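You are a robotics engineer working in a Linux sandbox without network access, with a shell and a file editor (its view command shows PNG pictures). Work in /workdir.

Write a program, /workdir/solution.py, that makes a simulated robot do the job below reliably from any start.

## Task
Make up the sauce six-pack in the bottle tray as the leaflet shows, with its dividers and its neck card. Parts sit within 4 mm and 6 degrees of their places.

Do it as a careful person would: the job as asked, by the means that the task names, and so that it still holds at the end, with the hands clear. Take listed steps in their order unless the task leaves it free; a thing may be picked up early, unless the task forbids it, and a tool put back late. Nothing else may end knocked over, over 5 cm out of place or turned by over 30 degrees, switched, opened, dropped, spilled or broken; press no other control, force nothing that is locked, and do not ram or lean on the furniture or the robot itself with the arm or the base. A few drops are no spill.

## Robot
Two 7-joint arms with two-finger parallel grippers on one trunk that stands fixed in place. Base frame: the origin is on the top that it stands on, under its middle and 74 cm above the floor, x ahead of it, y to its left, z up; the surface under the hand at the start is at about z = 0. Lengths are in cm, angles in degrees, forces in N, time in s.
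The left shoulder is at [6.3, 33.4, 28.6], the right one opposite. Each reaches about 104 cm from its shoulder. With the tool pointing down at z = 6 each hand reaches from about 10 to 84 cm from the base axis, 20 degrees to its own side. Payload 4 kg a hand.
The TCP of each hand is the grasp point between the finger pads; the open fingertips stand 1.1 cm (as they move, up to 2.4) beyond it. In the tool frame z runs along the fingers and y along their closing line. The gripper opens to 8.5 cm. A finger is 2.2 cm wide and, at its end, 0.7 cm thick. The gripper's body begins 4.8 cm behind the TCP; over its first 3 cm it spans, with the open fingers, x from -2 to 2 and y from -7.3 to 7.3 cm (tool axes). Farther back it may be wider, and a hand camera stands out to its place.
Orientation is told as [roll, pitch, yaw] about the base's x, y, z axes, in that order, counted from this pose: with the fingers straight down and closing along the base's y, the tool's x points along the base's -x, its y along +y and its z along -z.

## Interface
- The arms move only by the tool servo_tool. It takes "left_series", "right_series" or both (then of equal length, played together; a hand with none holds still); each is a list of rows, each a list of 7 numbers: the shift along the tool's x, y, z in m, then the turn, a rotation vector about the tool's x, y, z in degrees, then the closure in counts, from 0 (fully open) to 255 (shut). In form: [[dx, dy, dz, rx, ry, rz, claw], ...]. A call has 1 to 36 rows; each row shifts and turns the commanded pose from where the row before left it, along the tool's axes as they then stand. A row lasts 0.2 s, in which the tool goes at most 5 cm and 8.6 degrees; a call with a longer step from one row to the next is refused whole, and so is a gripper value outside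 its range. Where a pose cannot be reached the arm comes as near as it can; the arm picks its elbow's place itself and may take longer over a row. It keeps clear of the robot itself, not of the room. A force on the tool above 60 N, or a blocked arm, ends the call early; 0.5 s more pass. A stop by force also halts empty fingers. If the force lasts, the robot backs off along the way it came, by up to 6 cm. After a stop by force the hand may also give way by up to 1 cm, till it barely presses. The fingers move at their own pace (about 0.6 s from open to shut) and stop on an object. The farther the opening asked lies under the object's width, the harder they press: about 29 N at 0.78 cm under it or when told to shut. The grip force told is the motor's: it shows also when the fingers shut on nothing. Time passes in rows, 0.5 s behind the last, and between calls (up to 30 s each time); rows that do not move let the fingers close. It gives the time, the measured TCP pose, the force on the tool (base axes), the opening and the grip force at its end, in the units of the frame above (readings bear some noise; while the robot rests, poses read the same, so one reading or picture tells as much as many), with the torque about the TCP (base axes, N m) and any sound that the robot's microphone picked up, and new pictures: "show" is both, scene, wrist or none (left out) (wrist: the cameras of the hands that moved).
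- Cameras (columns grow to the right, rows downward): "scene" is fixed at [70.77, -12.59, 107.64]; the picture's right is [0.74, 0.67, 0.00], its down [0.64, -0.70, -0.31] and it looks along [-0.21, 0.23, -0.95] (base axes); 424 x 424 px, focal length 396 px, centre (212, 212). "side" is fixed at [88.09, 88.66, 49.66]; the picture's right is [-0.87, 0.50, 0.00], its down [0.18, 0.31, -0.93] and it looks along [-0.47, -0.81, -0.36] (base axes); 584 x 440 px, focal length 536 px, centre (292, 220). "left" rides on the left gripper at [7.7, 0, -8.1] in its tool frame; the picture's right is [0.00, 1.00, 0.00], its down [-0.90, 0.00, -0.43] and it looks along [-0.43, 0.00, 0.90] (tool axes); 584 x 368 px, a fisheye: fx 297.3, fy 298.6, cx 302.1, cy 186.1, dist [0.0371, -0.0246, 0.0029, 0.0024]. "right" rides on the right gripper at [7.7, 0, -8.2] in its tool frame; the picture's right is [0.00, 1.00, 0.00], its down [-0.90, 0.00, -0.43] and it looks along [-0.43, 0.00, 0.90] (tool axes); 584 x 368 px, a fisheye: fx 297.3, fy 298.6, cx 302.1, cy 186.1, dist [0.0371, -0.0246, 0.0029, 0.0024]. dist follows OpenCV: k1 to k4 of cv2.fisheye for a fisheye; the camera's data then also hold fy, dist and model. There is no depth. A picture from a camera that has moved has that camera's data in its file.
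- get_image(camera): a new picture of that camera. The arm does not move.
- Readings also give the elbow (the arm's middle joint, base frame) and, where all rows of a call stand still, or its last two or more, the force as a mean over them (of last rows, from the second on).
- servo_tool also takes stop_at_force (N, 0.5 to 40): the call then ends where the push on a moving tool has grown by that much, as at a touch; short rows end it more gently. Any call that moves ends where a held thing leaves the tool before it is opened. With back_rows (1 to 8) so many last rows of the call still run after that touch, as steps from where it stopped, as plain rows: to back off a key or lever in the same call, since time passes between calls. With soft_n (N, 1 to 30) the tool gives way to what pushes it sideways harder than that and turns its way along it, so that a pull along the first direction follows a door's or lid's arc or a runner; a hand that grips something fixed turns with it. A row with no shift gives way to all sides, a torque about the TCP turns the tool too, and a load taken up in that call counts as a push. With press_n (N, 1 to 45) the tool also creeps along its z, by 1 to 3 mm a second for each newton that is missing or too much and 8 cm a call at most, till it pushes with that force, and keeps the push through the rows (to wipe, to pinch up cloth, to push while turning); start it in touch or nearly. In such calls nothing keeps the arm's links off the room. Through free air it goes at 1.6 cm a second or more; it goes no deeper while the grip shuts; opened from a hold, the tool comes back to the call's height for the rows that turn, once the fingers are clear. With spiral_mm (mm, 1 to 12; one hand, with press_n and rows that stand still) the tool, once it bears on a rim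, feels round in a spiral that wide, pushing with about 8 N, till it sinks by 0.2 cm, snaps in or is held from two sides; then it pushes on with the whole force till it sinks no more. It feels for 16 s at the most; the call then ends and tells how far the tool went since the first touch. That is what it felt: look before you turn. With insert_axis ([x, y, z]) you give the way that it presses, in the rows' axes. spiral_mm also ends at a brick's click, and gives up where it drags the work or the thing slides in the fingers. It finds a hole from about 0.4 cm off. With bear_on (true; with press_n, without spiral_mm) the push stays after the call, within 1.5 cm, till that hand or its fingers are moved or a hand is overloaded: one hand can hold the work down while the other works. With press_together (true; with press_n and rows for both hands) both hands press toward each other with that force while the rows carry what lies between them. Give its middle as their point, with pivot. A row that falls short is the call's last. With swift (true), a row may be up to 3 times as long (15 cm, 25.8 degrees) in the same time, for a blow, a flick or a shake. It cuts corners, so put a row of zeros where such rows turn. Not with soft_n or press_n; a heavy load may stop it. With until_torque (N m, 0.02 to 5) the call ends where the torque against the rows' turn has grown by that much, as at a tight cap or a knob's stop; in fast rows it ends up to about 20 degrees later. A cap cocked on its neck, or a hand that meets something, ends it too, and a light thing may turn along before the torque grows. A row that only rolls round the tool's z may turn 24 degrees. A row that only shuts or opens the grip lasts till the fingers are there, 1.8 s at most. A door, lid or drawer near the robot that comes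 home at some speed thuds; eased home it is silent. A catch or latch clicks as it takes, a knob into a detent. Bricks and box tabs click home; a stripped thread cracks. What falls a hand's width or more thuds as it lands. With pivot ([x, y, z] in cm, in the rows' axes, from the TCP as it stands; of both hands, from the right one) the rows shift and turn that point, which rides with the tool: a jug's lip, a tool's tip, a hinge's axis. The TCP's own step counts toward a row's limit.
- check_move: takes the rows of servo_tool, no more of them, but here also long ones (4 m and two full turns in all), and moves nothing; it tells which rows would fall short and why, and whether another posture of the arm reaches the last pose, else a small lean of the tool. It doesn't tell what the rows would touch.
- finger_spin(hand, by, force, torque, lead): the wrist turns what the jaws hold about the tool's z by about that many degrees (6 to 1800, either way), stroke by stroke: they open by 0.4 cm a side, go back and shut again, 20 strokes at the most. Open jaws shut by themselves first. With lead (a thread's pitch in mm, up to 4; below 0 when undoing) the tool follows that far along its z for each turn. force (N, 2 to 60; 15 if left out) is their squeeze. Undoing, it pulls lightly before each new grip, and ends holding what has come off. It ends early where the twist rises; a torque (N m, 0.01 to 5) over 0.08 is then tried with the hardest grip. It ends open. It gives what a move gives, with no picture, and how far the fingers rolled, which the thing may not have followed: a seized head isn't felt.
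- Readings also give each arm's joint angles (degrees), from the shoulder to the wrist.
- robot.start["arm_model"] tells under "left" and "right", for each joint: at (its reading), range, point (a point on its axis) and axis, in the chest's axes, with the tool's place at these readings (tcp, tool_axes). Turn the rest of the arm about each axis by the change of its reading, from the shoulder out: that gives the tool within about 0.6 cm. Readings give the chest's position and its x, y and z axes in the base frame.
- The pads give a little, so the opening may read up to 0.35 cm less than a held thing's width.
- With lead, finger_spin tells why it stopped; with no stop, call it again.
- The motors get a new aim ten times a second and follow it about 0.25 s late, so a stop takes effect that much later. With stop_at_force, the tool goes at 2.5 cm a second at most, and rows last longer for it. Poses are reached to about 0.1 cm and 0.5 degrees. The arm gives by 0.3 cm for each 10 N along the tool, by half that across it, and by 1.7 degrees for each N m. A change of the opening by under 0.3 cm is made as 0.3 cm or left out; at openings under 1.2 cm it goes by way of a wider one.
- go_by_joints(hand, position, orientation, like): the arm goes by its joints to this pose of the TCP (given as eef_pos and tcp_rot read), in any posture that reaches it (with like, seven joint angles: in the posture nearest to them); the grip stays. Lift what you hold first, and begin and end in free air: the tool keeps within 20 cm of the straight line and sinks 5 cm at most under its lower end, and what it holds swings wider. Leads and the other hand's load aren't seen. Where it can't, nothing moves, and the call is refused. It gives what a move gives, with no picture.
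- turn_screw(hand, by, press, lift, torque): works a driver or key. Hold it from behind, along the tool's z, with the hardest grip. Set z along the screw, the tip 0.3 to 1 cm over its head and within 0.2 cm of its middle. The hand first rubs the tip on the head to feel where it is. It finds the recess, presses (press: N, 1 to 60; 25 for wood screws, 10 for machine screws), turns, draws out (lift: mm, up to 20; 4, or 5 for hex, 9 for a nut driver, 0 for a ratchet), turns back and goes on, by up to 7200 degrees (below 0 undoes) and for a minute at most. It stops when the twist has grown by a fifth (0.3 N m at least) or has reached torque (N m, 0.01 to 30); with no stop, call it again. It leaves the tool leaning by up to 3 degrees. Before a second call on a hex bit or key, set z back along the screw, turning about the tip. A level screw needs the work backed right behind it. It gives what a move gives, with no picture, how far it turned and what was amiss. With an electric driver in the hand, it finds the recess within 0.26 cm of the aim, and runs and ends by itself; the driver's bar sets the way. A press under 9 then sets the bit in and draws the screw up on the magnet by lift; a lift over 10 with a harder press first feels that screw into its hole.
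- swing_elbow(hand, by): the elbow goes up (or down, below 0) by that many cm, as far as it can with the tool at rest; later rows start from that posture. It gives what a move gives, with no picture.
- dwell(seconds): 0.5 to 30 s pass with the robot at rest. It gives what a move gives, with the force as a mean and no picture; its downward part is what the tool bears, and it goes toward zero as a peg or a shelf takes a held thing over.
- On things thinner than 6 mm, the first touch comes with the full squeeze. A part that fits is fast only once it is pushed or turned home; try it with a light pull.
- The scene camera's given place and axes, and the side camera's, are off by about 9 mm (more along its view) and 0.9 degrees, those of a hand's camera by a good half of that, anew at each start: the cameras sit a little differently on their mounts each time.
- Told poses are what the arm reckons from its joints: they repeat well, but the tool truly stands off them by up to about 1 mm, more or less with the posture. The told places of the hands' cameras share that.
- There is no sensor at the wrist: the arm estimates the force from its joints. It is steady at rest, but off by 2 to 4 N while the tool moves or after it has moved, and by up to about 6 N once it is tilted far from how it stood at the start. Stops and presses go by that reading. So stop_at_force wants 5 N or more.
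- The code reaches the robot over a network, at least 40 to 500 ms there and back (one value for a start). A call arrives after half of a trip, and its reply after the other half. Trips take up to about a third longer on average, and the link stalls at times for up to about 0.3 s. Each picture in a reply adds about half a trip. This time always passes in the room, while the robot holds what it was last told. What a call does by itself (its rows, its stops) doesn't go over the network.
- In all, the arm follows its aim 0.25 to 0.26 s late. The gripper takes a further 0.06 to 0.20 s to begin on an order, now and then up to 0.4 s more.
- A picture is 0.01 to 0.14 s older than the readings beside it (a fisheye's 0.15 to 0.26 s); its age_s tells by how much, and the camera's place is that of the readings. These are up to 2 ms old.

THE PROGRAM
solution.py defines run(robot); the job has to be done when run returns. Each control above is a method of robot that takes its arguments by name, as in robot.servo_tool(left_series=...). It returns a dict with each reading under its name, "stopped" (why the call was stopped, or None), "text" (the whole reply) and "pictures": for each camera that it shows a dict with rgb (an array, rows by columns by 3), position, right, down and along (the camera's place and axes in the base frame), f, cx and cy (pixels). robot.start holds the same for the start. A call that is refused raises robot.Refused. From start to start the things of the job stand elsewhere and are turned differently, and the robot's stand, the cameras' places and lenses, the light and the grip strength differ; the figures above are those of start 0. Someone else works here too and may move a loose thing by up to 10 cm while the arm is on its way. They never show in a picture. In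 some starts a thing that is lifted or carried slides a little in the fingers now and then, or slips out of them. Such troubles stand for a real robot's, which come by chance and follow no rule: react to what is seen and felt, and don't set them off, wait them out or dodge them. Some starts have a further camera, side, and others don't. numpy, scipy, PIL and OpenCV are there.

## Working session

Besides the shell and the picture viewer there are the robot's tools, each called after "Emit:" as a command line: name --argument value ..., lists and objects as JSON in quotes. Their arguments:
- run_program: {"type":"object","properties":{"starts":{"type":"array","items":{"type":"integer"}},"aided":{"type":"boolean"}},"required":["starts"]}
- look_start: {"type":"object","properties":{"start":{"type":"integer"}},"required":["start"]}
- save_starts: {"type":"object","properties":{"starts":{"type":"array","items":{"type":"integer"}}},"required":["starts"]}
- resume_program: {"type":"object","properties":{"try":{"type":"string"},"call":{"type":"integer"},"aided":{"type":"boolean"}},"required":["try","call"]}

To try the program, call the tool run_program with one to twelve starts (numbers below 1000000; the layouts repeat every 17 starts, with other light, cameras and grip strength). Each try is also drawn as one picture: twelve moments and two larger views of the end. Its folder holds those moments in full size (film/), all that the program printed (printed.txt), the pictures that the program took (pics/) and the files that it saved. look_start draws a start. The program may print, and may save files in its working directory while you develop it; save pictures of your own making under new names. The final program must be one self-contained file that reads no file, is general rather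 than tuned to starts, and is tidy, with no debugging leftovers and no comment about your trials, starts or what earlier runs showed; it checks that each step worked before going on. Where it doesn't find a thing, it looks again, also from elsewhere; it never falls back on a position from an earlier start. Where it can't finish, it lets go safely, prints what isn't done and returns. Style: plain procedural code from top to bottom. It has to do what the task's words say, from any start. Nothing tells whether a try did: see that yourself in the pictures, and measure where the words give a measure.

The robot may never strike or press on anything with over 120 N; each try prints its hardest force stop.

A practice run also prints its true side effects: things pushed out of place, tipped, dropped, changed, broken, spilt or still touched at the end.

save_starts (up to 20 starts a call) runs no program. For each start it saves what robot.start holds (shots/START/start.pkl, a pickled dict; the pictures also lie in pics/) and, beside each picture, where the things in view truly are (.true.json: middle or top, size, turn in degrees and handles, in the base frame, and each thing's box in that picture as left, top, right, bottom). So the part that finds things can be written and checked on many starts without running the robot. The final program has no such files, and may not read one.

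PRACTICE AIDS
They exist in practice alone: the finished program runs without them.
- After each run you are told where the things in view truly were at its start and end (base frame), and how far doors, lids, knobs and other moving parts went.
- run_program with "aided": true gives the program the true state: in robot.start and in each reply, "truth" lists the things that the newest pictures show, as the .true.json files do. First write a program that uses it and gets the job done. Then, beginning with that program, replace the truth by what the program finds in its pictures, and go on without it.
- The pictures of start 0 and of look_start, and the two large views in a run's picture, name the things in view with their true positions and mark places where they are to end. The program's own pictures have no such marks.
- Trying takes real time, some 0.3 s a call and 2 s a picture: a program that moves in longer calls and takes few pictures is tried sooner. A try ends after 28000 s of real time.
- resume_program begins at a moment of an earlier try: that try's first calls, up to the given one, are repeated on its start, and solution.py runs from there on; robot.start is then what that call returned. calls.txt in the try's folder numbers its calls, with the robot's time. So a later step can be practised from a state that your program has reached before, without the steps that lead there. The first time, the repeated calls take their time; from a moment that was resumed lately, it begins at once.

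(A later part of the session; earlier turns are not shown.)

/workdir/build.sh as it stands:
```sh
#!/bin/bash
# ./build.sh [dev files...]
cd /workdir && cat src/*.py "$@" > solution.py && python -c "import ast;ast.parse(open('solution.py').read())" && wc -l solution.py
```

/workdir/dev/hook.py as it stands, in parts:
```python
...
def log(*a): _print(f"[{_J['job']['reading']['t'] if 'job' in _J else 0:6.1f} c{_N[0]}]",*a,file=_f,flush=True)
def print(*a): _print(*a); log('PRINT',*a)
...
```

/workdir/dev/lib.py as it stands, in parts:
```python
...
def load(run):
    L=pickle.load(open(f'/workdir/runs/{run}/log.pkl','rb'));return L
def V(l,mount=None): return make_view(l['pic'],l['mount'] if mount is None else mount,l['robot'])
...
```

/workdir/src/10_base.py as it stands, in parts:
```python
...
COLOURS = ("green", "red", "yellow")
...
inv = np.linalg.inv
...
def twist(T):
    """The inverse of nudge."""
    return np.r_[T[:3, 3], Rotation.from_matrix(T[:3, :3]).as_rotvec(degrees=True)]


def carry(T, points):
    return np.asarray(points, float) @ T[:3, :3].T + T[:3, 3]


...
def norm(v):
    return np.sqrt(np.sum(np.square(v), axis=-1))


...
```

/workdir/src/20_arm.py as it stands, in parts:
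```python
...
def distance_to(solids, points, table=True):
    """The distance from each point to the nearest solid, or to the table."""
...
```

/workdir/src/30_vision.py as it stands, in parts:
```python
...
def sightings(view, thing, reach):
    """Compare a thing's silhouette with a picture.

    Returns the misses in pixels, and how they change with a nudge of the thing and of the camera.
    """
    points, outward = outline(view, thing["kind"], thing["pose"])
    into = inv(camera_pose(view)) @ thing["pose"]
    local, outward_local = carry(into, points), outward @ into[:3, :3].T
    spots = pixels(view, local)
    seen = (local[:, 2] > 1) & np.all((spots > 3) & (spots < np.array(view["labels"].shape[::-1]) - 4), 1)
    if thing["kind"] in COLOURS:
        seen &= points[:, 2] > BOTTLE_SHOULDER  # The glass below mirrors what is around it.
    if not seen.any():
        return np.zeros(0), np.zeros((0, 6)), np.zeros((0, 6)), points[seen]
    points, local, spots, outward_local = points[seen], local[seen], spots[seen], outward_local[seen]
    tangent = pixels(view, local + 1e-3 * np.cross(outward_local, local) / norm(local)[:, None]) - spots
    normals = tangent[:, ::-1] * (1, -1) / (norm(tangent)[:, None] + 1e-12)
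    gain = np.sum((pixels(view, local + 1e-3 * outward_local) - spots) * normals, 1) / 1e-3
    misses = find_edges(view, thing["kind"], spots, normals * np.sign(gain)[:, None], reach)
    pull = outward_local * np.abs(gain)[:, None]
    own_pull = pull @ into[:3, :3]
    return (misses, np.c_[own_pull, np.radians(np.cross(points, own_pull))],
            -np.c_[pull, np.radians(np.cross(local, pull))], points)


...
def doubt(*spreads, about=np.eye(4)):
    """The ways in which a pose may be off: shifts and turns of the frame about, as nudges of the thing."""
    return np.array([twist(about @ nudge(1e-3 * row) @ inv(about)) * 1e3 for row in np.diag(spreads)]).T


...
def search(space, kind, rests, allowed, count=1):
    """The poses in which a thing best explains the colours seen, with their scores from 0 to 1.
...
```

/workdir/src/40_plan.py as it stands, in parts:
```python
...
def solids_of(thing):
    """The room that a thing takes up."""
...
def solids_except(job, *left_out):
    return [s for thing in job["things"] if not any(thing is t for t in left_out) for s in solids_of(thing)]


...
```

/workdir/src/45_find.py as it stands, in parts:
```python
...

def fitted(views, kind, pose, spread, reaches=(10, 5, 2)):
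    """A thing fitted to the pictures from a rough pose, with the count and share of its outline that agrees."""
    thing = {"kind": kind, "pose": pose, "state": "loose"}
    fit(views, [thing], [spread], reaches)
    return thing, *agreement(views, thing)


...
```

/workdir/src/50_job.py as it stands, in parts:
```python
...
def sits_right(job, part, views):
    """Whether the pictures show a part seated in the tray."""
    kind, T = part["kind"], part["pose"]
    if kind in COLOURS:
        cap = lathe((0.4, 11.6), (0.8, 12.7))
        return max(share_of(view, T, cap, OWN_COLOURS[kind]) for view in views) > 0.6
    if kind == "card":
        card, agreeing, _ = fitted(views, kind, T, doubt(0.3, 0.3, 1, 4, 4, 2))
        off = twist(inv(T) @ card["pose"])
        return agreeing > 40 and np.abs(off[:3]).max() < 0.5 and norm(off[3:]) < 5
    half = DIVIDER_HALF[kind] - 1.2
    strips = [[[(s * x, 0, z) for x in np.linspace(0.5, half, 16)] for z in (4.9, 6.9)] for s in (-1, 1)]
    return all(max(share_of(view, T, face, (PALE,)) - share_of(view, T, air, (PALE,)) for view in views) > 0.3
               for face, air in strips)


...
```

View /workdir/tmp/m.png

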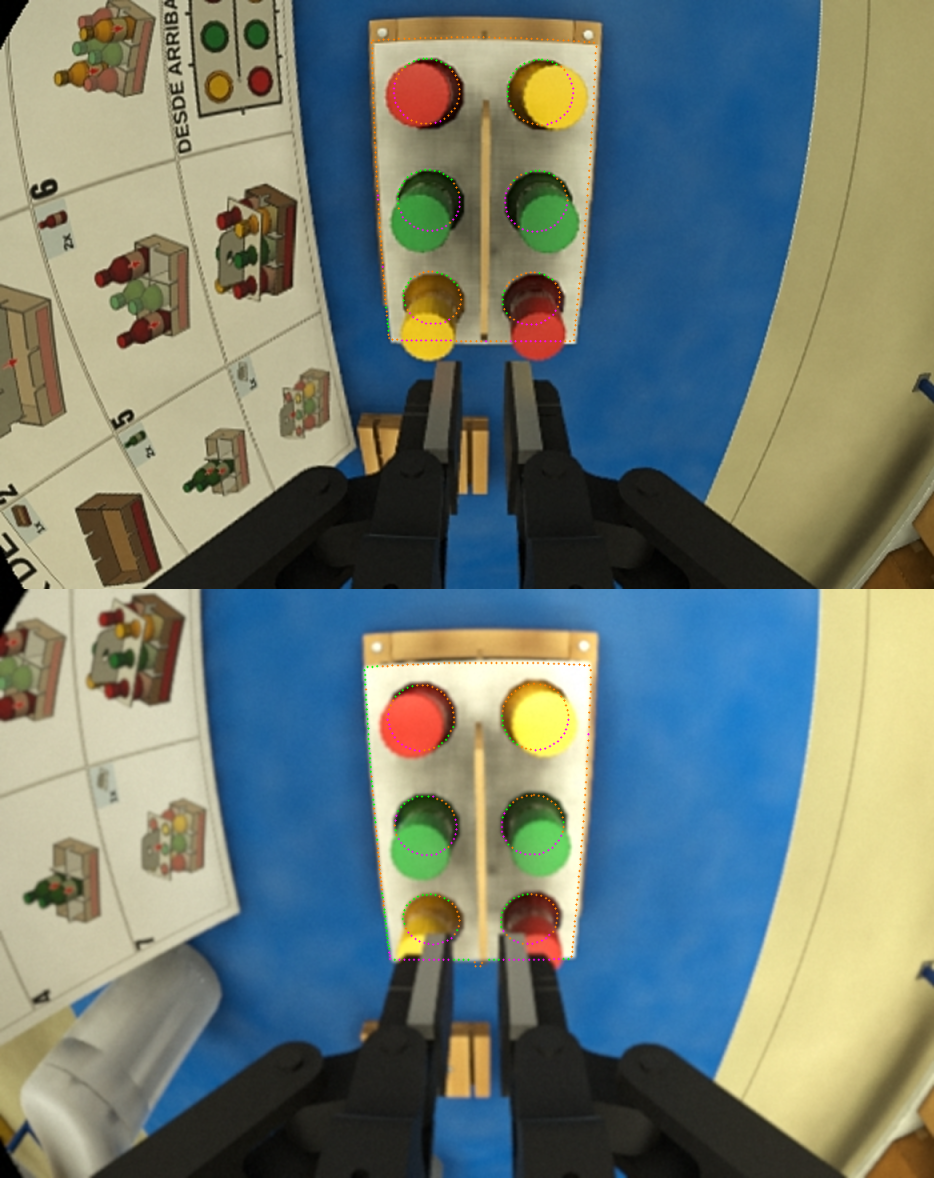

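```bash
cd /workdir && python - <<'EOF'
import re
p='src/30_vision.py';s=open(p).read()
s=s.replace("""    if not seen.any():
        return np.zeros(0)""","""    if thing.get("screens"):
        ray = -local / norm(local)[:, None] @ into[:3, :3]
        between_them = carry(thing["pose"], points[:, None] + ray[:, None] * np.arange(0.5, 12, 0.8)[:, None])
        seen &= distance_to(thing["screens"], between_them, table=False).min(1) > 0.1
    if not seen.any():
        return np.zeros(0)""")
open(p,'w').write(s)
p='src/45_find.py';s=open(p).read()
s=s.replace('''def fitted(views, kind, pose, spread, reaches=(10, 5, 2)):''','''def fitted(views, kind, pose, spread, reaches=(10, 5, 2), screens=()):''')
s=s.replace('''thing = {"kind": kind, "pose": pose, "state": "loose"}''','''thing = {"kind": kind, "pose": pose, "state": "loose", "screens": screens}''')
open(p,'w').write(s)
p='src/50_job.py';s=open(p).read()
s=s.replace('''fitted(views, kind, T, doubt(0.3, 0.3, 1, 4, 4, 2))''','''fitted(views, kind, T, doubt(0.3, 0.3, 1, 4, 4, 2), screens=solids_except(job, part))''')
s=s.replace("np.abs(off[:3]).max() < 0.5","np.abs(off[:3]).max() < 0.7")
open(p,'w').write(s)
EOF
cat > tmp/a.py <<'EOF'
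exec(open('dev/lib.py').read())
for r in ('008_start0','008_start1','008_start9','008_start11'):
    L=load(r)
    l=[l for l in L if 'do_step' in l['tag'] and 'find_again' not in l['tag']][-1]
    card=[t for t in l['things'] if t['kind']=='card'][0]
    sc=[s for t in l['things'] if t['kind'] in COLOURS for s in solids_of(t)]
    c,a,sh=fitted([V(l)],'card',card['pose'],doubt(0.3, 0.3, 1, 4, 4, 2),screens=sc)
    print(r,twist(inv(card['pose'])@c['pose']),a,sh,[ (t['centre'],t['tilt']) for t in l['truth'] if 'card' in t['name']],carry(c['pose'],[0,0,3.2]))
EOF
python tmp/a.py; ./build.sh dev/hook.py; cat > dev/sum.py <<'EOF'
import sys,glob,re
for d in sorted(glob.glob(f'/workdir/runs/{sys.argv[1]}_*'),key=lambda d:int(re.findall(r'\d+',d)[-1])):
    print('##',d.split('/')[-1])
    try: t=open(d+'/log.txt').read().split('\n')
    except: continue
    for l in t:
        if re.search(r'stopped|PRINT|find_again ->|REFUSED|Traceback|Error|approach -> \((np\.)?False|sits_right -> \((np\.)?False|final., False|find_things -> \[.+\]$',l): print('  ',l.replace('; the commanded pose is now the measured one','')[:int(sys.argv[2]) if len(sys.argv)>2 else 150])
EOF
```

```text
008_start0 [-0.17 -0.09  0.57 -0.45 -3.76  0.3 ] 197 0.7035714285714286 [([40.0, 5.0, 12.5], 0)] [40.03  4.59 13.07]
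008_start1 [ 0.16 -0.01  0.31  0.17 -3.39 -0.1 ] 287 0.944078947368421 [([45.9, 10.6, 12.6], 2)] [46.12 10.71 12.81]
008_start9 [ 0.18 -0.    0.29 -0.39 -0.89 -0.45] 257 0.9345454545454546 [([31.8, 31.9, 12.6], 0)] [31.83 32.02 12.79]
008_start11 [ 0.15 -0.12  0.5   0.55 -2.18  0.06] 272 0.9006622516556292 [([39.0, 24.7, 12.5], 1)] [39.  24.7 13. ]
1527 solution.py
```

Emit:
run_program --starts '[2,3,4,5,12,15,16,17,18,19,20,21]' --aided true

```text
start 2: the program ran to its end; ended at 361 s after 234 calls; force stops 0; side effects: sauce short0 is still touched; picture: runs/009_start2/film.png
truly, at the start (base frame, cm): long divider middle [29.0, 50.0, 3.5], turned -90.0 degrees; short divider middle [21.0, 50.0, 3.5], turned -90.0 degrees; short divider middle [25.0, 50.0, 3.5], turned -90.0 degrees; red sauce bottle middle [10.3, 20.7, 6.5], turned -161.0 degrees; red sauce bottle middle [11.2, 13.1, 6.5], turned -94.0 degrees; green sauce bottle middle [4.2, -16.7, 6.5], turned -152.0 degrees; green sauce bottle middle [25.0, -6.8, 6.5], turned 123.0 degrees; yellow sauce bottle middle [35.9, 27.1, 6.5], turned 62.0 degrees; yellow sauce bottle middle [29.4, 9.4, 6.5], turned 43.0 degrees; neck card middle [6.9, 48.5, 3.2], turned -99.0 degrees; six-pack leaflet middle [51.2, 20.9, 13.3], turned -92.0 degrees; bottle tray middle [20.0, 25.0, 2.6], turned -90.0 degrees
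truly, at the end (base frame, cm): long divider middle [20.0, 25.0, 3.2], turned 90.0 degrees; short divider middle [21.2, 50.0, 11.1], turned -90.0 degrees; short divider middle [19.9, 22.4, 3.2], turned 180.0 degrees; red sauce bottle middle [10.3, 20.7, 6.5], turned -161.0 degrees; red sauce bottle middle [11.2, 13.1, 6.5], turned -94.0 degrees; green sauce bottle middle [4.2, -16.7, 6.5], turned -152.0 degrees; green sauce bottle middle [25.0, -6.8, 6.5], turned 123.0 degrees; yellow sauce bottle middle [35.9, 27.1, 6.5], turned 62.0 degrees; yellow sauce bottle middle [29.4, 9.4, 6.5], turned 43.0 degrees; neck card middle [6.9, 48.5, 3.2], turned -99.0 degrees; bottle tray middle [20.0, 25.0, 2.6], turned -90.0 degrees; six-pack leaflet middle [51.2, 20.9, 13.3], turned -92.0 degrees
Trying again: the short divider does not go down into its place.
Trying again: the short divider does not go down into its place.
Trying again: the short divider does not go down into its place.
Stopped: the short divider does not go down into its place. Not done: short divider, short divider, green bottle, green bottle, red bottle, red bottle, yellow bottle, yellow bottle, neck card.
t 361.1 calls 234

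start 3: the program ran to its end; ended at 558 s after 246 calls; force stops 0; side effects: none; picture: runs/009_start3/film.png
truly, at the start (base frame, cm): long divider middle [31.0, -20.0, 3.5], turned 90.0 degrees; short divider middle [39.0, -20.0, 3.5], turned 90.0 degrees; short divider middle [35.0, -20.0, 3.5], turned 90.0 degrees; red sauce bottle middle [44.1, 36.5, 6.5], turned -125.0 degrees; red sauce bottle middle [20.1, 29.4, 6.5], turned 93.0 degrees; green sauce bottle middle [50.7, 46.9, 6.5], turned -145.0 degrees; green sauce bottle middle [50.1, 11.7, 6.5], turned -155.0 degrees; yellow sauce bottle middle [34.9, 45.9, 6.5], turned -117.0 degrees; yellow sauce bottle middle [35.8, 20.9, 6.5], turned 126.0 degrees; neck card middle [49.9, -14.0, 3.2], turned -47.0 degrees; six-pack leaflet middle [17.1, -2.6, 13.3], turned 94.0 degrees; bottle tray middle [40.0, 5.0, 2.6], turned 90.0 degrees
truly, at the end (base frame, cm): long divider middle [40.0, 5.0, 3.2], turned 90.0 degrees; short divider middle [40.0, 2.3, 3.2], turned 180.0 degrees; short divider middle [39.9, 7.7, 3.2], turned 180.0 degrees; red sauce bottle middle [37.4, 10.3, 6.7], turned 147.0 degrees; red sauce bottle middle [42.6, -0.2, 6.7], turned 59.0 degrees; green sauce bottle middle [42.8, 5.0, 6.7], turned 125.0 degrees; green sauce bottle middle [37.4, 5.1, 6.7], turned 172.0 degrees; yellow sauce bottle middle [42.8, 10.2, 6.7], turned -147.0 degrees; yellow sauce bottle middle [37.4, -0.3, 6.7], turned 126.0 degrees; neck card middle [40.0, 5.0, 12.5], turned -91.0 degrees
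Trying again: the left arm did not arrive (stopped (left hand): the held thing left the tool; the commanded pose is now the measured one).
The six-pack is made up.
t 558.2 calls 246

start 4: the program ran to its end; ended at 339 s after 202 calls; force stops 0; side effects: none; picture: runs/009_start4/film.png
truly, at the start (base frame, cm): long divider middle [14.8, -7.8, 3.5], turned 45.0 degrees; short divider middle [20.5, -13.4, 3.5], turned 45.0 degrees; short divider middle [17.7, -10.6, 3.5], turned 45.0 degrees; red sauce bottle middle [51.5, 8.6, 6.5], turned 81.0 degrees; red sauce bottle middle [57.2, 34.9, 6.5], turned 108.0 degrees; green sauce bottle middle [58.3, 13.4, 6.5], turned -37.0 degrees; green sauce bottle middle [52.7, 45.5, 6.5], turned -90.0 degrees; yellow sauce bottle middle [49.5, -9.9, 6.5], turned -36.0 degrees; yellow sauce bottle middle [76.1, 15.0, 6.5], turned -109.0 degrees; neck card middle [29.4, -20.0, 3.2], turned 145.0 degrees; six-pack leaflet middle [24.0, 24.8, 13.3], turned 45.0 degrees; bottle tray middle [38.9, 3.5, 2.6], turned 45.0 degrees
truly, at the end (base frame, cm): long divider middle [38.8, 3.5, 3.2], turned 45.0 degrees; short divider middle [40.7, 5.4, 3.2], turned 135.0 degrees; short divider middle [36.9, 1.6, 3.2], turned 135.0 degrees; red sauce bottle middle [40.7, 9.1, 6.7], turned 66.0 degrees; red sauce bottle middle [37.0, -2.1, 6.7], turned 63.0 degrees; green sauce bottle middle [37.1, 5.4, 6.7], turned -52.0 degrees; green sauce bottle middle [40.7, 1.7, 6.7], turned -107.0 degrees; yellow sauce bottle middle [33.4, 1.7, 6.7], turned -51.0 degrees; yellow sauce bottle middle [44.6, 5.2, 6.7], turned 176.0 degrees; neck card middle [38.9, 3.5, 12.6], turned -135.0 degrees
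The six-pack is made up.
t 339.0 calls 202

start 5: the program ran to its end; ended at 645 s after 356 calls; force stops 0; side effects: none; picture: runs/009_start5/film.png
truly, at the start (base frame, cm): long divider middle [29.0, 50.0, 3.5], turned -90.0 degrees; short divider middle [21.0, 50.0, 3.5], turned -90.0 degrees; short divider middle [25.0, 50.0, 3.5], turned -90.0 degrees; red sauce bottle middle [41.0, -4.1, 6.5], turned -131.0 degrees; red sauce bottle middle [25.2, -16.3, 6.5], turned -119.0 degrees; green sauce bottle middle [10.7, 11.4, 6.5], turned 173.0 degrees; green sauce bottle middle [7.9, 21.9, 6.5], turned -137.0 degrees; yellow sauce bottle middle [25.2, -8.0, 6.5], turned -39.0 degrees; yellow sauce bottle middle [27.7, 3.9, 6.5], turned -168.0 degrees; neck card middle [6.0, 46.9, 3.2], turned -13.0 degrees; six-pack leaflet middle [47.2, 37.0, 13.3], turned -76.0 degrees; bottle tray middle [20.0, 25.0, 2.6], turned -90.0 degrees
truly, at the end (base frame, cm): long divider middle [19.8, 25.1, 3.2], turned 90.0 degrees; short divider middle [23.9, 49.9, 2.2], turned -90.0 degrees; short divider middle [19.7, 22.4, 3.2], turned 180.0 degrees; red sauce bottle middle [41.0, -4.1, 6.5], turned -131.0 degrees; red sauce bottle middle [25.2, -16.3, 6.5], turned -119.0 degrees; green sauce bottle middle [10.7, 11.4, 6.5], turned 173.0 degrees; green sauce bottle middle [7.9, 21.9, 6.5], turned -137.0 degrees; yellow sauce bottle middle [25.2, -8.0, 6.5], turned -39.0 degrees; yellow sauce bottle middle [27.7, 3.9, 6.5], turned -168.0 degrees; neck card middle [6.0, 46.9, 3.2], turned -13.0 degrees
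Trying again: the short divider does not go down into its place.
Trying again: the short divider does not go down into its place.
Trying again: the short divider does not go down into its place.
Trying again: the short divider does not go down into its place.
Trying again: the short divider does not go down into its place.
Stopped: the short divider is not to be found. Not done: short divider, short divider, green bottle, green bottle, red bottle, red bottle, yellow bottle, yellow bottle, neck card.
t 643.5 calls 356

start 12: the program ran to its end; ended at 490 s after 258 calls; force stops 0; side effects: none; picture: runs/009_start12/film.png
truly, at the start (base frame, cm): long divider middle [29.0, 50.0, 3.5], turned -90.0 degrees; short divider middle [21.0, 50.0, 3.5], turned -90.0 degrees; short divider middle [25.0, 50.0, 3.5], turned -90.0 degrees; red sauce bottle middle [21.9, -15.3, 6.5], turned -149.0 degrees; red sauce bottle middle [12.8, 4.2, 6.5], turned 54.0 degrees; green sauce bottle middle [41.8, -14.2, 6.5], turned -142.0 degrees; green sauce bottle middle [7.5, 13.3, 6.5], turned 108.0 degrees; yellow sauce bottle middle [2.6, -20.7, 6.5], turned -178.0 degrees; yellow sauce bottle middle [28.5, -6.2, 6.5], turned 97.0 degrees; neck card middle [9.0, 62.4, 3.2], turned 61.0 degrees; six-pack leaflet middle [51.5, 24.5, 13.3], turned -106.0 degrees; bottle tray middle [20.0, 25.0, 2.6], turned -90.0 degrees
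truly, at the end (base frame, cm): long divider middle [20.1, 25.0, 3.2], turned 90.0 degrees; short divider middle [20.1, 27.6, 3.2], turned 180.0 degrees; short divider middle [20.0, 22.3, 3.2], turned 180.0 degrees; red sauce bottle middle [22.6, 19.8, 6.7], turned -117.0 degrees; red sauce bottle middle [17.3, 30.3, 6.7], turned 24.0 degrees; green sauce bottle middle [22.7, 24.9, 6.7], turned -38.0 degrees; green sauce bottle middle [17.4, 25.0, 6.7], turned 108.0 degrees; yellow sauce bottle middle [2.6, -20.7, 6.5], turned -178.0 degrees; yellow sauce bottle middle [11.0, 6.2, 2.3], turned 139.0 degrees; neck card middle [9.0, 62.4, 3.2], turned 61.0 degrees; bottle tray middle [20.0, 25.0, 2.6], turned -90.0 degrees; six-pack leaflet middle [51.5, 24.5, 13.3], turned -106.0 degrees
Trying again: the green bottle is not in the hand.
Trying again: the right arm did not arrive (stopped (right hand): the held thing left the tool; the commanded pose is now the measured one).
Trying again: the right arm did not arrive (stopped (right hand): the held thing left the tool; the commanded pose is now the measured one).
Stopped: no arm can bring the yellow bottle to its place. Not done: yellow bottle, yellow bottle, neck card.
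t 489.7 calls 258

start 15: the program ran to its end; ended at 142 s after 72 calls; force stops 0; side effects: none; picture: runs/009_start15/film.png
truly, at the start (base frame, cm): long divider middle [29.0, 50.0, 3.5], turned -90.0 degrees; short divider middle [21.0, 50.0, 3.5], turned -90.0 degrees; short divider middle [25.0, 50.0, 3.5], turned -90.0 degrees; red sauce bottle middle [17.3, -1.0, 6.5], turned 74.0 degrees; red sauce bottle middle [20.3, 8.8, 6.5], turned -90.0 degrees; green sauce bottle middle [27.3, 7.3, 6.5], turned 88.0 degrees; green sauce bottle middle [8.8, 14.3, 6.5], turned 78.0 degrees; yellow sauce bottle middle [35.1, 0.0, 6.5], turned -32.0 degrees; yellow sauce bottle middle [20.4, -9.9, 6.5], turned 20.0 degrees; neck card middle [8.7, 47.9, 3.2], turned 96.0 degrees; six-pack leaflet middle [46.9, 32.8, 13.3], turned -94.0 degrees; bottle tray middle [20.0, 25.0, 2.6], turned -90.0 degrees
truly, at the end (base frame, cm): long divider middle [20.1, 25.0, 3.2], turned -90.0 degrees; short divider middle [21.1, 49.8, 3.5], turned -90.0 degrees; short divider middle [25.0, 50.0, 3.5], turned -90.0 degrees; red sauce bottle middle [17.3, -1.0, 6.5], turned 74.0 degrees; red sauce bottle middle [20.3, 8.8, 6.5], turned -90.0 degrees; green sauce bottle middle [27.3, 7.3, 6.5], turned 88.0 degrees; green sauce bottle middle [8.8, 14.3, 6.5], turned 78.0 degrees; yellow sauce bottle middle [35.1, 0.0, 6.5], turned -32.0 degrees; yellow sauce bottle middle [20.4, -9.9, 6.5], turned 20.0 degrees; neck card middle [8.7, 47.9, 3.2], turned 96.0 degrees; bottle tray middle [20.1, 25.0, 2.6], turned -90.0 degrees; six-pack leaflet middle [46.9, 32.8, 13.3], turned -94.0 degrees
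Trying again: the short divider is not in the hand.
Stopped: no arm can bring the short divider to its place. Not done: short divider, short divider, green bottle, green bottle, red bottle, red bottle, yellow bottle, yellow bottle, neck card.
t 140.9 calls 72

start 16: the program ran to its end; ended at 126 s after 56 calls; force stops 0; side effects: none; picture: runs/009_start16/film.png
truly, at the start (base frame, cm): long divider middle [29.0, 50.0, 3.5], turned -90.0 degrees; short divider middle [21.0, 50.0, 3.5], turned -90.0 degrees; short divider middle [25.0, 50.0, 3.5], turned -90.0 degrees; red sauce bottle middle [34.5, 2.0, 6.5], turned -74.0 degrees; red sauce bottle middle [16.3, 7.9, 6.5], turned -44.0 degrees; green sauce bottle middle [21.3, -14.9, 6.5], turned 36.0 degrees; green sauce bottle middle [27.0, 2.0, 6.5], turned 104.0 degrees; yellow sauce bottle middle [31.6, 20.7, 6.5], turned -118.0 degrees; yellow sauce bottle middle [22.0, -6.3, 6.5], turned -95.0 degrees; neck card middle [9.6, 49.7, 3.2], turned -77.0 degrees; six-pack leaflet middle [49.1, 30.9, 13.3], turned -84.0 degrees; bottle tray middle [20.0, 25.0, 2.6], turned -90.0 degrees
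truly, at the end (base frame, cm): long divider middle [20.0, 25.0, 3.2], turned -90.0 degrees; short divider middle [21.0, 50.0, 3.5], turned -90.0 degrees; short divider middle [25.0, 50.0, 3.5], turned -90.0 degrees; red sauce bottle middle [34.5, 2.0, 6.5], turned -74.0 degrees; red sauce bottle middle [16.3, 7.9, 6.5], turned -44.0 degrees; green sauce bottle middle [21.3, -14.9, 6.5], turned 36.0 degrees; green sauce bottle middle [27.0, 2.0, 6.5], turned 104.0 degrees; yellow sauce bottle middle [31.6, 20.7, 6.5], turned -118.0 degrees; yellow sauce bottle middle [22.0, -6.3, 6.5], turned -95.0 degrees; neck card middle [9.6, 49.7, 3.2], turned -77.0 degrees; bottle tray middle [20.0, 25.0, 2.6], turned -90.0 degrees; six-pack leaflet middle [49.1, 30.9, 13.3], turned -84.0 degrees
Stopped: no arm can bring the long divider to its place. Not done: long divider, short divider, short divider, green bottle, green bottle, red bottle, red bottle, yellow bottle, yellow bottle, neck card.
t 124.8 calls 56

start 17: the program ran to its end; ended at 386 s after 206 calls; force stops 0; side effects: none; picture: runs/009_start17/film.png
truly, at the start (base frame, cm): long divider middle [31.0, -20.0, 3.5], turned 90.0 degrees; short divider middle [39.0, -20.0, 3.5], turned 90.0 degrees; short divider middle [35.0, -20.0, 3.5], turned 90.0 degrees; red sauce bottle middle [41.4, 20.8, 6.5], turned -20.0 degrees; red sauce bottle middle [58.2, 26.0, 6.5], turned -12.0 degrees; green sauce bottle middle [26.8, 43.4, 6.5], turned -167.0 degrees; green sauce bottle middle [33.4, 29.6, 6.5], turned 26.0 degrees; yellow sauce bottle middle [56.0, -2.1, 6.5], turned 148.0 degrees; yellow sauce bottle middle [48.3, 37.5, 6.5], turned -34.0 degrees; neck card middle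 [52.5, -20.0, 3.2], turned -161.0 degrees; bottle tray middle [40.0, 5.0, 2.6], turned 90.0 degrees; six-pack leaflet middle [18.2, 1.0, 13.3], turned 92.0 degrees
truly, at the end (base frame, cm): long divider middle [40.0, 5.0, 3.2], turned 90.0 degrees; short divider middle [40.1, 2.3, 3.2], turned 180.0 degrees; short divider middle [40.0, 7.7, 3.2], turned -180.0 degrees; red sauce bottle middle [37.4, 10.3, 6.7], turned -20.0 degrees; red sauce bottle middle [42.7, -0.3, 6.7], turned -12.0 degrees; green sauce bottle middle [42.9, 5.2, 6.7], turned 73.0 degrees; green sauce bottle middle [37.4, 5.0, 6.7], turned 56.0 degrees; yellow sauce bottle middle [37.4, -0.1, 6.7], turned 118.0 degrees; yellow sauce bottle middle [42.7, 10.4, 6.7], turned -64.0 degrees; neck card middle [40.1, 5.2, 12.6], turned -89.0 degrees
The six-pack is made up.
t 385.6 calls 206

start 18: the program ran to its end; ended at 389 s after 200 calls; force stops 0; side effects: none; picture: runs/009_start18/film.png
truly, at the start (base frame, cm): long divider middle [21.9, -0.7, 3.5], turned 45.0 degrees; short divider middle [27.6, -6.4, 3.5], turned 45.0 degrees; short divider middle [24.7, -3.5, 3.5], turned 45.0 degrees; red sauce bottle middle [63.6, 48.1, 6.5], turned -82.0 degrees; red sauce bottle middle [52.7, 1.5, 6.5], turned -107.0 degrees; green sauce bottle middle [53.1, 29.5, 6.5], turned 155.0 degrees; green sauce bottle middle [62.0, 18.8, 6.5], turned -171.0 degrees; yellow sauce bottle middle [69.4, 9.1, 6.5], turned -23.0 degrees; yellow sauce bottle middle [71.3, 21.3, 6.5], turned -3.0 degrees; neck card middle [34.5, -15.8, 3.2], turned 132.0 degrees; six-pack leaflet middle [23.0, 24.2, 13.3], turned 41.0 degrees; bottle tray middle [46.0, 10.6, 2.6],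 turned 45.0 degrees
truly, at the end (base frame, cm): long divider middle [46.2, 10.6, 3.2], turned 45.0 degrees; short divider middle [48.0, 12.4, 3.2], turned 135.0 degrees; short divider middle [44.3, 8.7, 3.2], turned 135.0 degrees; red sauce bottle middle [44.2, 5.0, 6.7], turned -157.0 degrees; red sauce bottle middle [47.9, 16.2, 6.7], turned -118.0 degrees; green sauce bottle middle [44.2, 12.4, 6.7], turned 109.0 degrees; green sauce bottle middle [47.8, 8.7, 6.7], turned 174.0 degrees; yellow sauce bottle middle [51.6, 12.5, 6.7], turned -68.0 degrees; yellow sauce bottle middle [40.4, 8.8, 6.7], turned -48.0 degrees; neck card middle [46.1, 10.6, 12.5], turned -135.0 degrees
The six-pack is made up.
t 389.3 calls 200

start 19: the program ran to its end; ended at 400 s after 272 calls; force stops 0; side effects: sauce short0 is still touched; picture: runs/009_start19/film.png
truly, at the start (base frame, cm): long divider middle [29.0, 50.0, 3.5], turned -90.0 degrees; short divider middle [21.0, 50.0, 3.5], turned -90.0 degrees; short divider middle [25.0, 50.0, 3.5], turned -90.0 degrees; red sauce bottle middle [10.3, 20.7, 6.5], turned -161.0 degrees; red sauce bottle middle [11.2, 13.1, 6.5], turned -94.0 degrees; green sauce bottle middle [4.2, -16.7, 6.5], turned -152.0 degrees; green sauce bottle middle [25.0, -6.8, 6.5], turned 123.0 degrees; yellow sauce bottle middle [35.9, 27.1, 6.5], turned 62.0 degrees; yellow sauce bottle middle [29.4, 9.4, 6.5], turned 43.0 degrees; neck card middle [6.9, 48.5, 3.2], turned -99.0 degrees; six-pack leaflet middle [51.2, 20.9, 13.3], turned -92.0 degrees; bottle tray middle [20.0, 25.0, 2.6], turned -90.0 degrees
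truly, at the end (base frame, cm): long divider middle [19.8, 25.1, 3.2], turned 90.0 degrees; short divider middle [20.9, 49.9, 10.9], turned -91.0 degrees; short divider middle [19.8, 22.5, 3.2], turned 180.0 degrees; red sauce bottle middle [10.3, 20.7, 6.5], turned -161.0 degrees; red sauce bottle middle [11.2, 13.1, 6.5], turned -94.0 degrees; green sauce bottle middle [4.2, -16.7, 6.5], turned -152.0 degrees; green sauce bottle middle [25.0, -6.8, 6.5], turned 123.0 degrees; yellow sauce bottle middle [35.9, 27.1, 6.5], turned 62.0 degrees; yellow sauce bottle middle [29.4, 9.4, 6.5], turned 43.0 degrees; neck card middle [6.9, 48.5, 3.2], turned -99.0 degrees; bottle tray middle [19.9, 25.1, 2.6], turned -90.0 degrees; six-pack leaflet middle [51.2, 20.9, 13.3], turned -92.0 degrees
Trying again: the short divider does not go down into its place.
Trying again: the short divider does not go down into its place.
Trying again: the short divider does not go down into its place.
Trying again: the short divider does not go down into its place.
Stopped: the short divider does not go down into its place. Not done: short divider, short divider, green bottle, green bottle, red bottle, red bottle, yellow bottle, yellow bottle, neck card.
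t 400.2 calls 272

start 20: the program ran to its end; ended at 503 s after 270 calls; force stops 0; side effects: none; picture: runs/009_start20/film.png
truly, at the start (base frame, cm): long divider middle [31.0, -20.0, 3.5], turned 90.0 degrees; short divider middle [39.0, -20.0, 3.5], turned 90.0 degrees; short divider middle [35.0, -20.0, 3.5], turned 90.0 degrees; red sauce bottle middle [44.1, 36.5, 6.5], turned -125.0 degrees; red sauce bottle middle [20.1, 29.4, 6.5], turned 93.0 degrees; green sauce bottle middle [50.7, 46.9, 6.5], turned -145.0 degrees; green sauce bottle middle [50.1, 11.7, 6.5], turned -155.0 degrees; yellow sauce bottle middle [34.9, 45.9, 6.5], turned -117.0 degrees; yellow sauce bottle middle [35.8, 20.9, 6.5], turned 126.0 degrees; neck card middle [49.9, -14.0, 3.2], turned -47.0 degrees; bottle tray middle [40.0, 5.0, 2.6], turned 90.0 degrees; six-pack leaflet middle [17.1, -2.6, 13.3], turned 94.0 degrees
truly, at the end (base frame, cm): long divider middle [40.0, 5.0, 3.2], turned 90.0 degrees; short divider middle [40.0, 2.4, 3.2], turned 180.0 degrees; short divider middle [40.0, 7.7, 3.2], turned -180.0 degrees; red sauce bottle middle [37.4, 10.4, 6.7], turned -82.0 degrees; red sauce bottle middle [30.8, 3.4, 2.3], turned 7.0 degrees; green sauce bottle middle [42.6, 5.1, 6.7], turned 34.0 degrees; green sauce bottle middle [37.4, 5.1, 6.7], turned -125.0 degrees; yellow sauce bottle middle [34.9, 45.9, 6.5], turned -117.0 degrees; yellow sauce bottle middle [35.8, 20.9, 6.5], turned 126.0 degrees; neck card middle [49.9, -14.0, 3.2], turned -47.0 degrees; bottle tray middle [40.0, 5.0, 2.6], turned 90.0 degrees; six-pack leaflet middle [16.7, -2.8, 13.3], turned 95.0 degrees
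Trying again: the green bottle is not in the hand.
Trying again: the green bottle is not in the hand.
Trying again: the red bottle is not in the hand.
Trying again: the left arm did not arrive (stopped (left hand): the held thing left the tool; the commanded pose is now the measured one).
Trying again: the right arm did not arrive (stopped (right hand): the held thing left the tool; the commanded pose is now the measured one).
Stopped: no arm can bring the red bottle to its place. Not done: red bottle, yellow bottle, yellow bottle, neck card.
t 501.7 calls 270

start 21: the program ran to its end; ended at 454 s after 241 calls; force stops 0; side effects: none; picture: runs/009_start21/film.png
truly, at the start (base frame, cm): long divider middle [14.8, -7.8, 3.5], turned 45.0 degrees; short divider middle [20.5, -13.4, 3.5], turned 45.0 degrees; short divider middle [17.7, -10.6, 3.5], turned 45.0 degrees; red sauce bottle middle [51.5, 8.6, 6.5], turned 81.0 degrees; red sauce bottle middle [57.2, 34.9, 6.5], turned 108.0 degrees; green sauce bottle middle [58.3, 13.4, 6.5], turned -37.0 degrees; green sauce bottle middle [52.7, 45.5, 6.5], turned -90.0 degrees; yellow sauce bottle middle [49.5, -9.9, 6.5], turned -36.0 degrees; yellow sauce bottle middle [76.1, 15.0, 6.5], turned -109.0 degrees; neck card middle [29.4, -20.0, 3.2], turned 145.0 degrees; six-pack leaflet middle [24.0, 24.8, 13.3], turned 45.0 degrees; bottle tray middle [38.9, 3.5, 2.6], turned 45.0 degrees
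truly, at the end (base frame, cm): long divider middle [38.9, 3.6, 3.2], turned 45.0 degrees; short divider middle [40.7, 5.5, 3.2], turned 135.0 degrees; short divider middle [37.1, 1.7, 3.2], turned 135.0 degrees; red sauce bottle middle [40.7, 9.2, 6.7], turned 96.0 degrees; red sauce bottle middle [36.9, -2.2, 6.7], turned 92.0 degrees; green sauce bottle middle [37.0, 5.6, 6.7], turned -52.0 degrees; green sauce bottle middle [40.6, 1.8, 6.7], turned -165.0 degrees; yellow sauce bottle middle [33.2, 1.7, 6.7], turned -51.0 degrees; yellow sauce bottle middle [44.4, 5.5, 6.7], turned -150.0 degrees; neck card middle [38.8, 3.6, 12.6], turned -135.0 degrees
Trying again: the long divider is not in the hand.
Trying again: the yellow bottle is not in the hand.
The six-pack is made up.
t 454.3 calls 241
```

```bash
cd /workdir; sed -n '15,75p' runs/009_start2/log.txt | cut -c1-190
```

```text
[  35.1 c18] do_step ======== long
[  35.1 c18] plan_step 
[  35.1 c18] plan_step -> ('left', 'cost', 6.4, 'lean', 20, 'final', True, 'long loose at [28.97 50.23  3.5 ] yaw 90.2 lean 0 err [-0.03  0.23  0.  ] dyaw 0.2 tilt 0') (0.3s)
[  62.8 c27] calibrate -> ('left', 'tray loose at [20.19 25.04  2.6 ] yaw 89.9 lean 0 err [0.19 0.04 0.  ] dyaw -0.1 tilt 0', array([ 0.26,  0.27, -0.13, -0.44,  0.07,  0.17])) (0.3s)
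[  62.8 c27] plan_step 
[  62.8 c27] plan_step -> ('left', 'cost', 5.5, 'lean', 30, 'final', True, 'long loose at [28.97 50.23  3.5 ] yaw 90.2 lean 0 err [-0.03  0.23  0.  ] dyaw 0.2 tilt 0') (0.3s)
[  78.1 c34]     fitted [16, 18] long loose at [29.14 50.19  3.5 ] yaw 90.1 lean 0 err [ 0.14  0.19 -0.  ] dyaw 0.1 tilt 0 185 0.94
[  78.1 c34] approach -> (np.True_, 'long loose at [29.13 50.19  3.5 ] yaw 90.1 lean 0 err [0.13 0.19 0.  ] dyaw 0.1 tilt 0') (0.1s)
[  85.6 c38] take -> 0.27 (0.0s)
[  90.2 c40]     fitted [19] tray loose at [20.16 24.94  2.6 ] yaw 89.9 lean 0 err [ 0.16 -0.06  0.  ] dyaw -0.1 tilt 0 163 0.93
[  90.2 c40] aim_at_tray -> [ 0.09  0.03 -0.05  0.04 -0.    0.07] (0.0s)
[  95.5 c42] lower -> (array([-0.05, -0.01,  0.03, -0.12, -0.1 , -0.03]), [-1.0, -1.5, 1.0]) (0.0s)
[  99.7 c46] sits_right -> (True, [20], 'long loose at [20.19 25.04  3.2 ] yaw 89.9 lean 0 err [ 0.09 -0.06 -0.  ] dyaw -0.1 tilt 0') (0.0s)
[  99.7 c46] do_step ======== short
[  99.7 c46] plan_step 
[  99.7 c46] plan_step -> ('left', 'cost', 5.0, 'lean', 20, 'final', True, 'short loose at [24.94 50.22  3.5 ] yaw 90.1 lean 0 err [-0.06  0.22  0.  ] dyaw 0.1 tilt 0') (0.3s)
[ 112.5 c54]     fitted [21, 23] short loose at [25.16 50.13  3.5 ] yaw 89.9 lean 0 err [ 0.16  0.13 -0.  ] dyaw -0.1 tilt 0 187 0.96
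[ 112.5 c54] approach -> (np.True_, 'short loose at [25.15 50.13  3.5 ] yaw 89.9 lean 0 err [0.15 0.13 0.  ] dyaw -0.1 tilt 0') (0.1s)
[ 119.9 c58] take -> 0.27 (0.0s)
[ 123.0 c60]     fitted [24] tray loose at [20.16 25.05  2.6 ] yaw 90.1 lean 0 err [0.16 0.05 0.  ] dyaw 0.1 tilt 0 188 0.97
[ 123.0 c60] aim_at_tray -> [-0.02 -0.01  0.01 -0.04  0.   -0.1 ] (0.0s)
[ 128.2 c62] lower -> (array([-0.02,  0.02,  0.05, -0.08,  0.2 ,  0.05]), [-1.6, 2.1, 0.5]) (0.0s)
[ 132.2 c66] sits_right -> (False, [25], 'short loose at [20.18 22.39  3.2 ] yaw 179.9 lean 0 err [ 0.18 -0.01 -0.  ] dyaw -0.1 tilt 0') (0.0s)
[ 132.2 c66] free_hand 
[ 135.4 c68] find_again short lost at [20.18 22.39  3.2 ] yaw 179.9 lean 0 err [ 0.18 -0.01 -0.  ] dyaw -0.1 tilt 0
[ 149.2 c75]     fitted [26, 27, 28, 29] short loose at [21.14 50.09  3.5 ] yaw 89.1 lean 0 err [ 0.14  0.09 -0.  ] dyaw -0.9 tilt 0 128 0.86
[ 149.2 c75] locate -> (True, [26, 27, 28, 29]) (0.2s)
[ 149.2 c75] find_again -> short loose at [21.16 50.09  3.5 ] yaw 89.1 lean 0 err [0.16 0.09 0.  ] dyaw -0.9 tilt 0 (0.3s)
[ 149.2 c75] plan_step 
[ 149.2 c75] plan_step -> ('left', 'cost', 5.3, 'lean', 20, 'final', True, 'short loose at [21.16 50.09  3.5 ] yaw 89.1 lean 0 err [0.16 0.09 0.  ] dyaw -0.9 tilt 0') (0.4s)
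[ 163.7 c82]     fitted [30, 32] short loose at [21.16 50.14  3.5 ] yaw 89.7 lean 0 err [ 0.16  0.14 -0.  ] dyaw -0.3 tilt 0 296 0.99
[ 163.7 c82] approach -> (np.True_, 'short loose at [21.15 50.14  3.5 ] yaw 89.7 lean 0 err [0.15 0.14 0.  ] dyaw -0.3 tilt 0') (0.1s)
[ 171.1 c86] take -> 0.27 (0.0s)
[ 175.4 c89]     fitted [33] tray loose at [20.16 25.04  2.6 ] yaw 90.0 lean 0 err [0.16 0.04 0.  ] dyaw 0.0 tilt 0 186 0.98
[ 175.4 c89] aim_at_tray -> [-0.02 -0.    0.01 -0.03  0.   -0.07] (0.0s)
[ 177.0 c91]   stopped servo_tool stopped in row 1 (left hand): the force on the tool changed by as much as was asked; the commanded pose now lies on the row's line, as far along as th
[ 180.6 c94]   stopped servo_tool stopped in row 1 (left hand): the force on the tool changed by as much as was asked; the commanded pose now lies on the row's line, as far along as th
[ 183.8 c97]   stopped servo_tool stopped in row 1 (left hand): the force on the tool changed by as much as was asked; the commanded pose now lies on the row's line, as far along as th
[ 187.1 c100]   stopped servo_tool stopped in row 1 (left hand): the force on the tool changed by as much as was asked; the commanded pose now lies on the row's line, as far along as th
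[ 190.4 c103]   stopped servo_tool stopped in row 1 (left hand): the force on the tool changed by as much as was asked; the commanded pose now lies on the row's line, as far along as th
[ 193.6 c106]   stopped servo_tool stopped in row 1 (left hand): the force on the tool changed by as much as was asked; the commanded pose now lies on the row's line, as far along as th
[ 196.8 c109]   stopped servo_tool stopped in row 1 (left hand): the force on the tool changed by as much as was asked; the commanded pose now lies on the row's line, as far along as th
[ 200.1 c111] lower TROUBLE the short divider does not go down into its place
[ 200.1 c111] PRINT Trying again: the short divider does not go down into its place.
[ 200.1 c111] free_hand 
[ 205.6 c115]   stopped servo_tool stopped in row 3 (left hand): the force on the tool changed by as much as was asked; the commanded pose now lies on the row's line, as far along as th
[ 211.0 c118]   stopped servo_tool stopped in row 1 (left hand): the force on the tool changed by as much as was asked; the commanded pose now lies on the row's line, as far along as th
[ 214.2 c121]   stopped servo_tool stopped in row 1 (left hand): the force on the tool changed by as much as was asked; the commanded pose now lies on the row's line, as far along as th
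[ 217.8 c124]   stopped servo_tool stopped in row 1 (left hand): the force on the tool changed by as much as was asked; the commanded pose now lies on the row's line, as far along as th
[ 222.7 c127] lower -> (array([ 0.04, -0.23, -0.06, -0.19,  0.  , -0.24]), [1.5, 1.9, 1.6]) (0.0s)
[ 226.4 c130] plan_step 
[ 226.4 c130] plan_step -> ('left', 'cost', 5.0, 'lean', 20, 'final', True, 'short loose at [21.15 50.14  3.5 ] yaw 89.7 lean 0 err [0.25 0.14 0.  ] dyaw -0.3 tilt 0') (0.5s)
[ 234.7 c137]     fitted [34, 36] short loose at [21.04 50.17  3.5 ] yaw 89.8 lean 0 err [ 0.14  0.17 -0.  ] dyaw -0.2 tilt 0 294 0.99
[ 234.7 c137] approach -> (np.True_, 'short loose at [21.04 50.17  3.5 ] yaw 89.8 lean 0 err [0.14 0.17 0.  ] dyaw -0.2 tilt 0') (0.1s)
[ 242.1 c141] take -> 0.27 (0.0s)
[ 246.4 c144]     fitted [37] tray loose at [20.16 25.03  2.6 ] yaw 90.1 lean 0 err [0.16 0.03 0.  ] dyaw 0.1 tilt 0 190 0.98
[ 246.4 c144] aim_at_tray -> [-0.02  0.    0.01 -0.04  0.   -0.1 ] (0.0s)
[ 248.0 c146]   stopped servo_tool stopped in row 1 (left hand): the force on the tool changed by as much as was asked; the commanded pose now lies on the row's line, as far along as th
[ 251.6 c149]   stopped servo_tool stopped in row 1 (left hand): the force on the tool changed by as much as was asked; the commanded pose now lies on the row's line, as far along as th
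[ 254.8 c152]   stopped servo_tool stopped in row 1 (left hand): the force on the tool changed by as much as was asked; the commanded pose now lies on the row's line, as far along as th
[ 258.1 c155]   stopped servo_tool stopped in row 1 (left hand): the force on the tool changed by as much as was asked; the commanded pose now lies on the row's line, as far along as th
```

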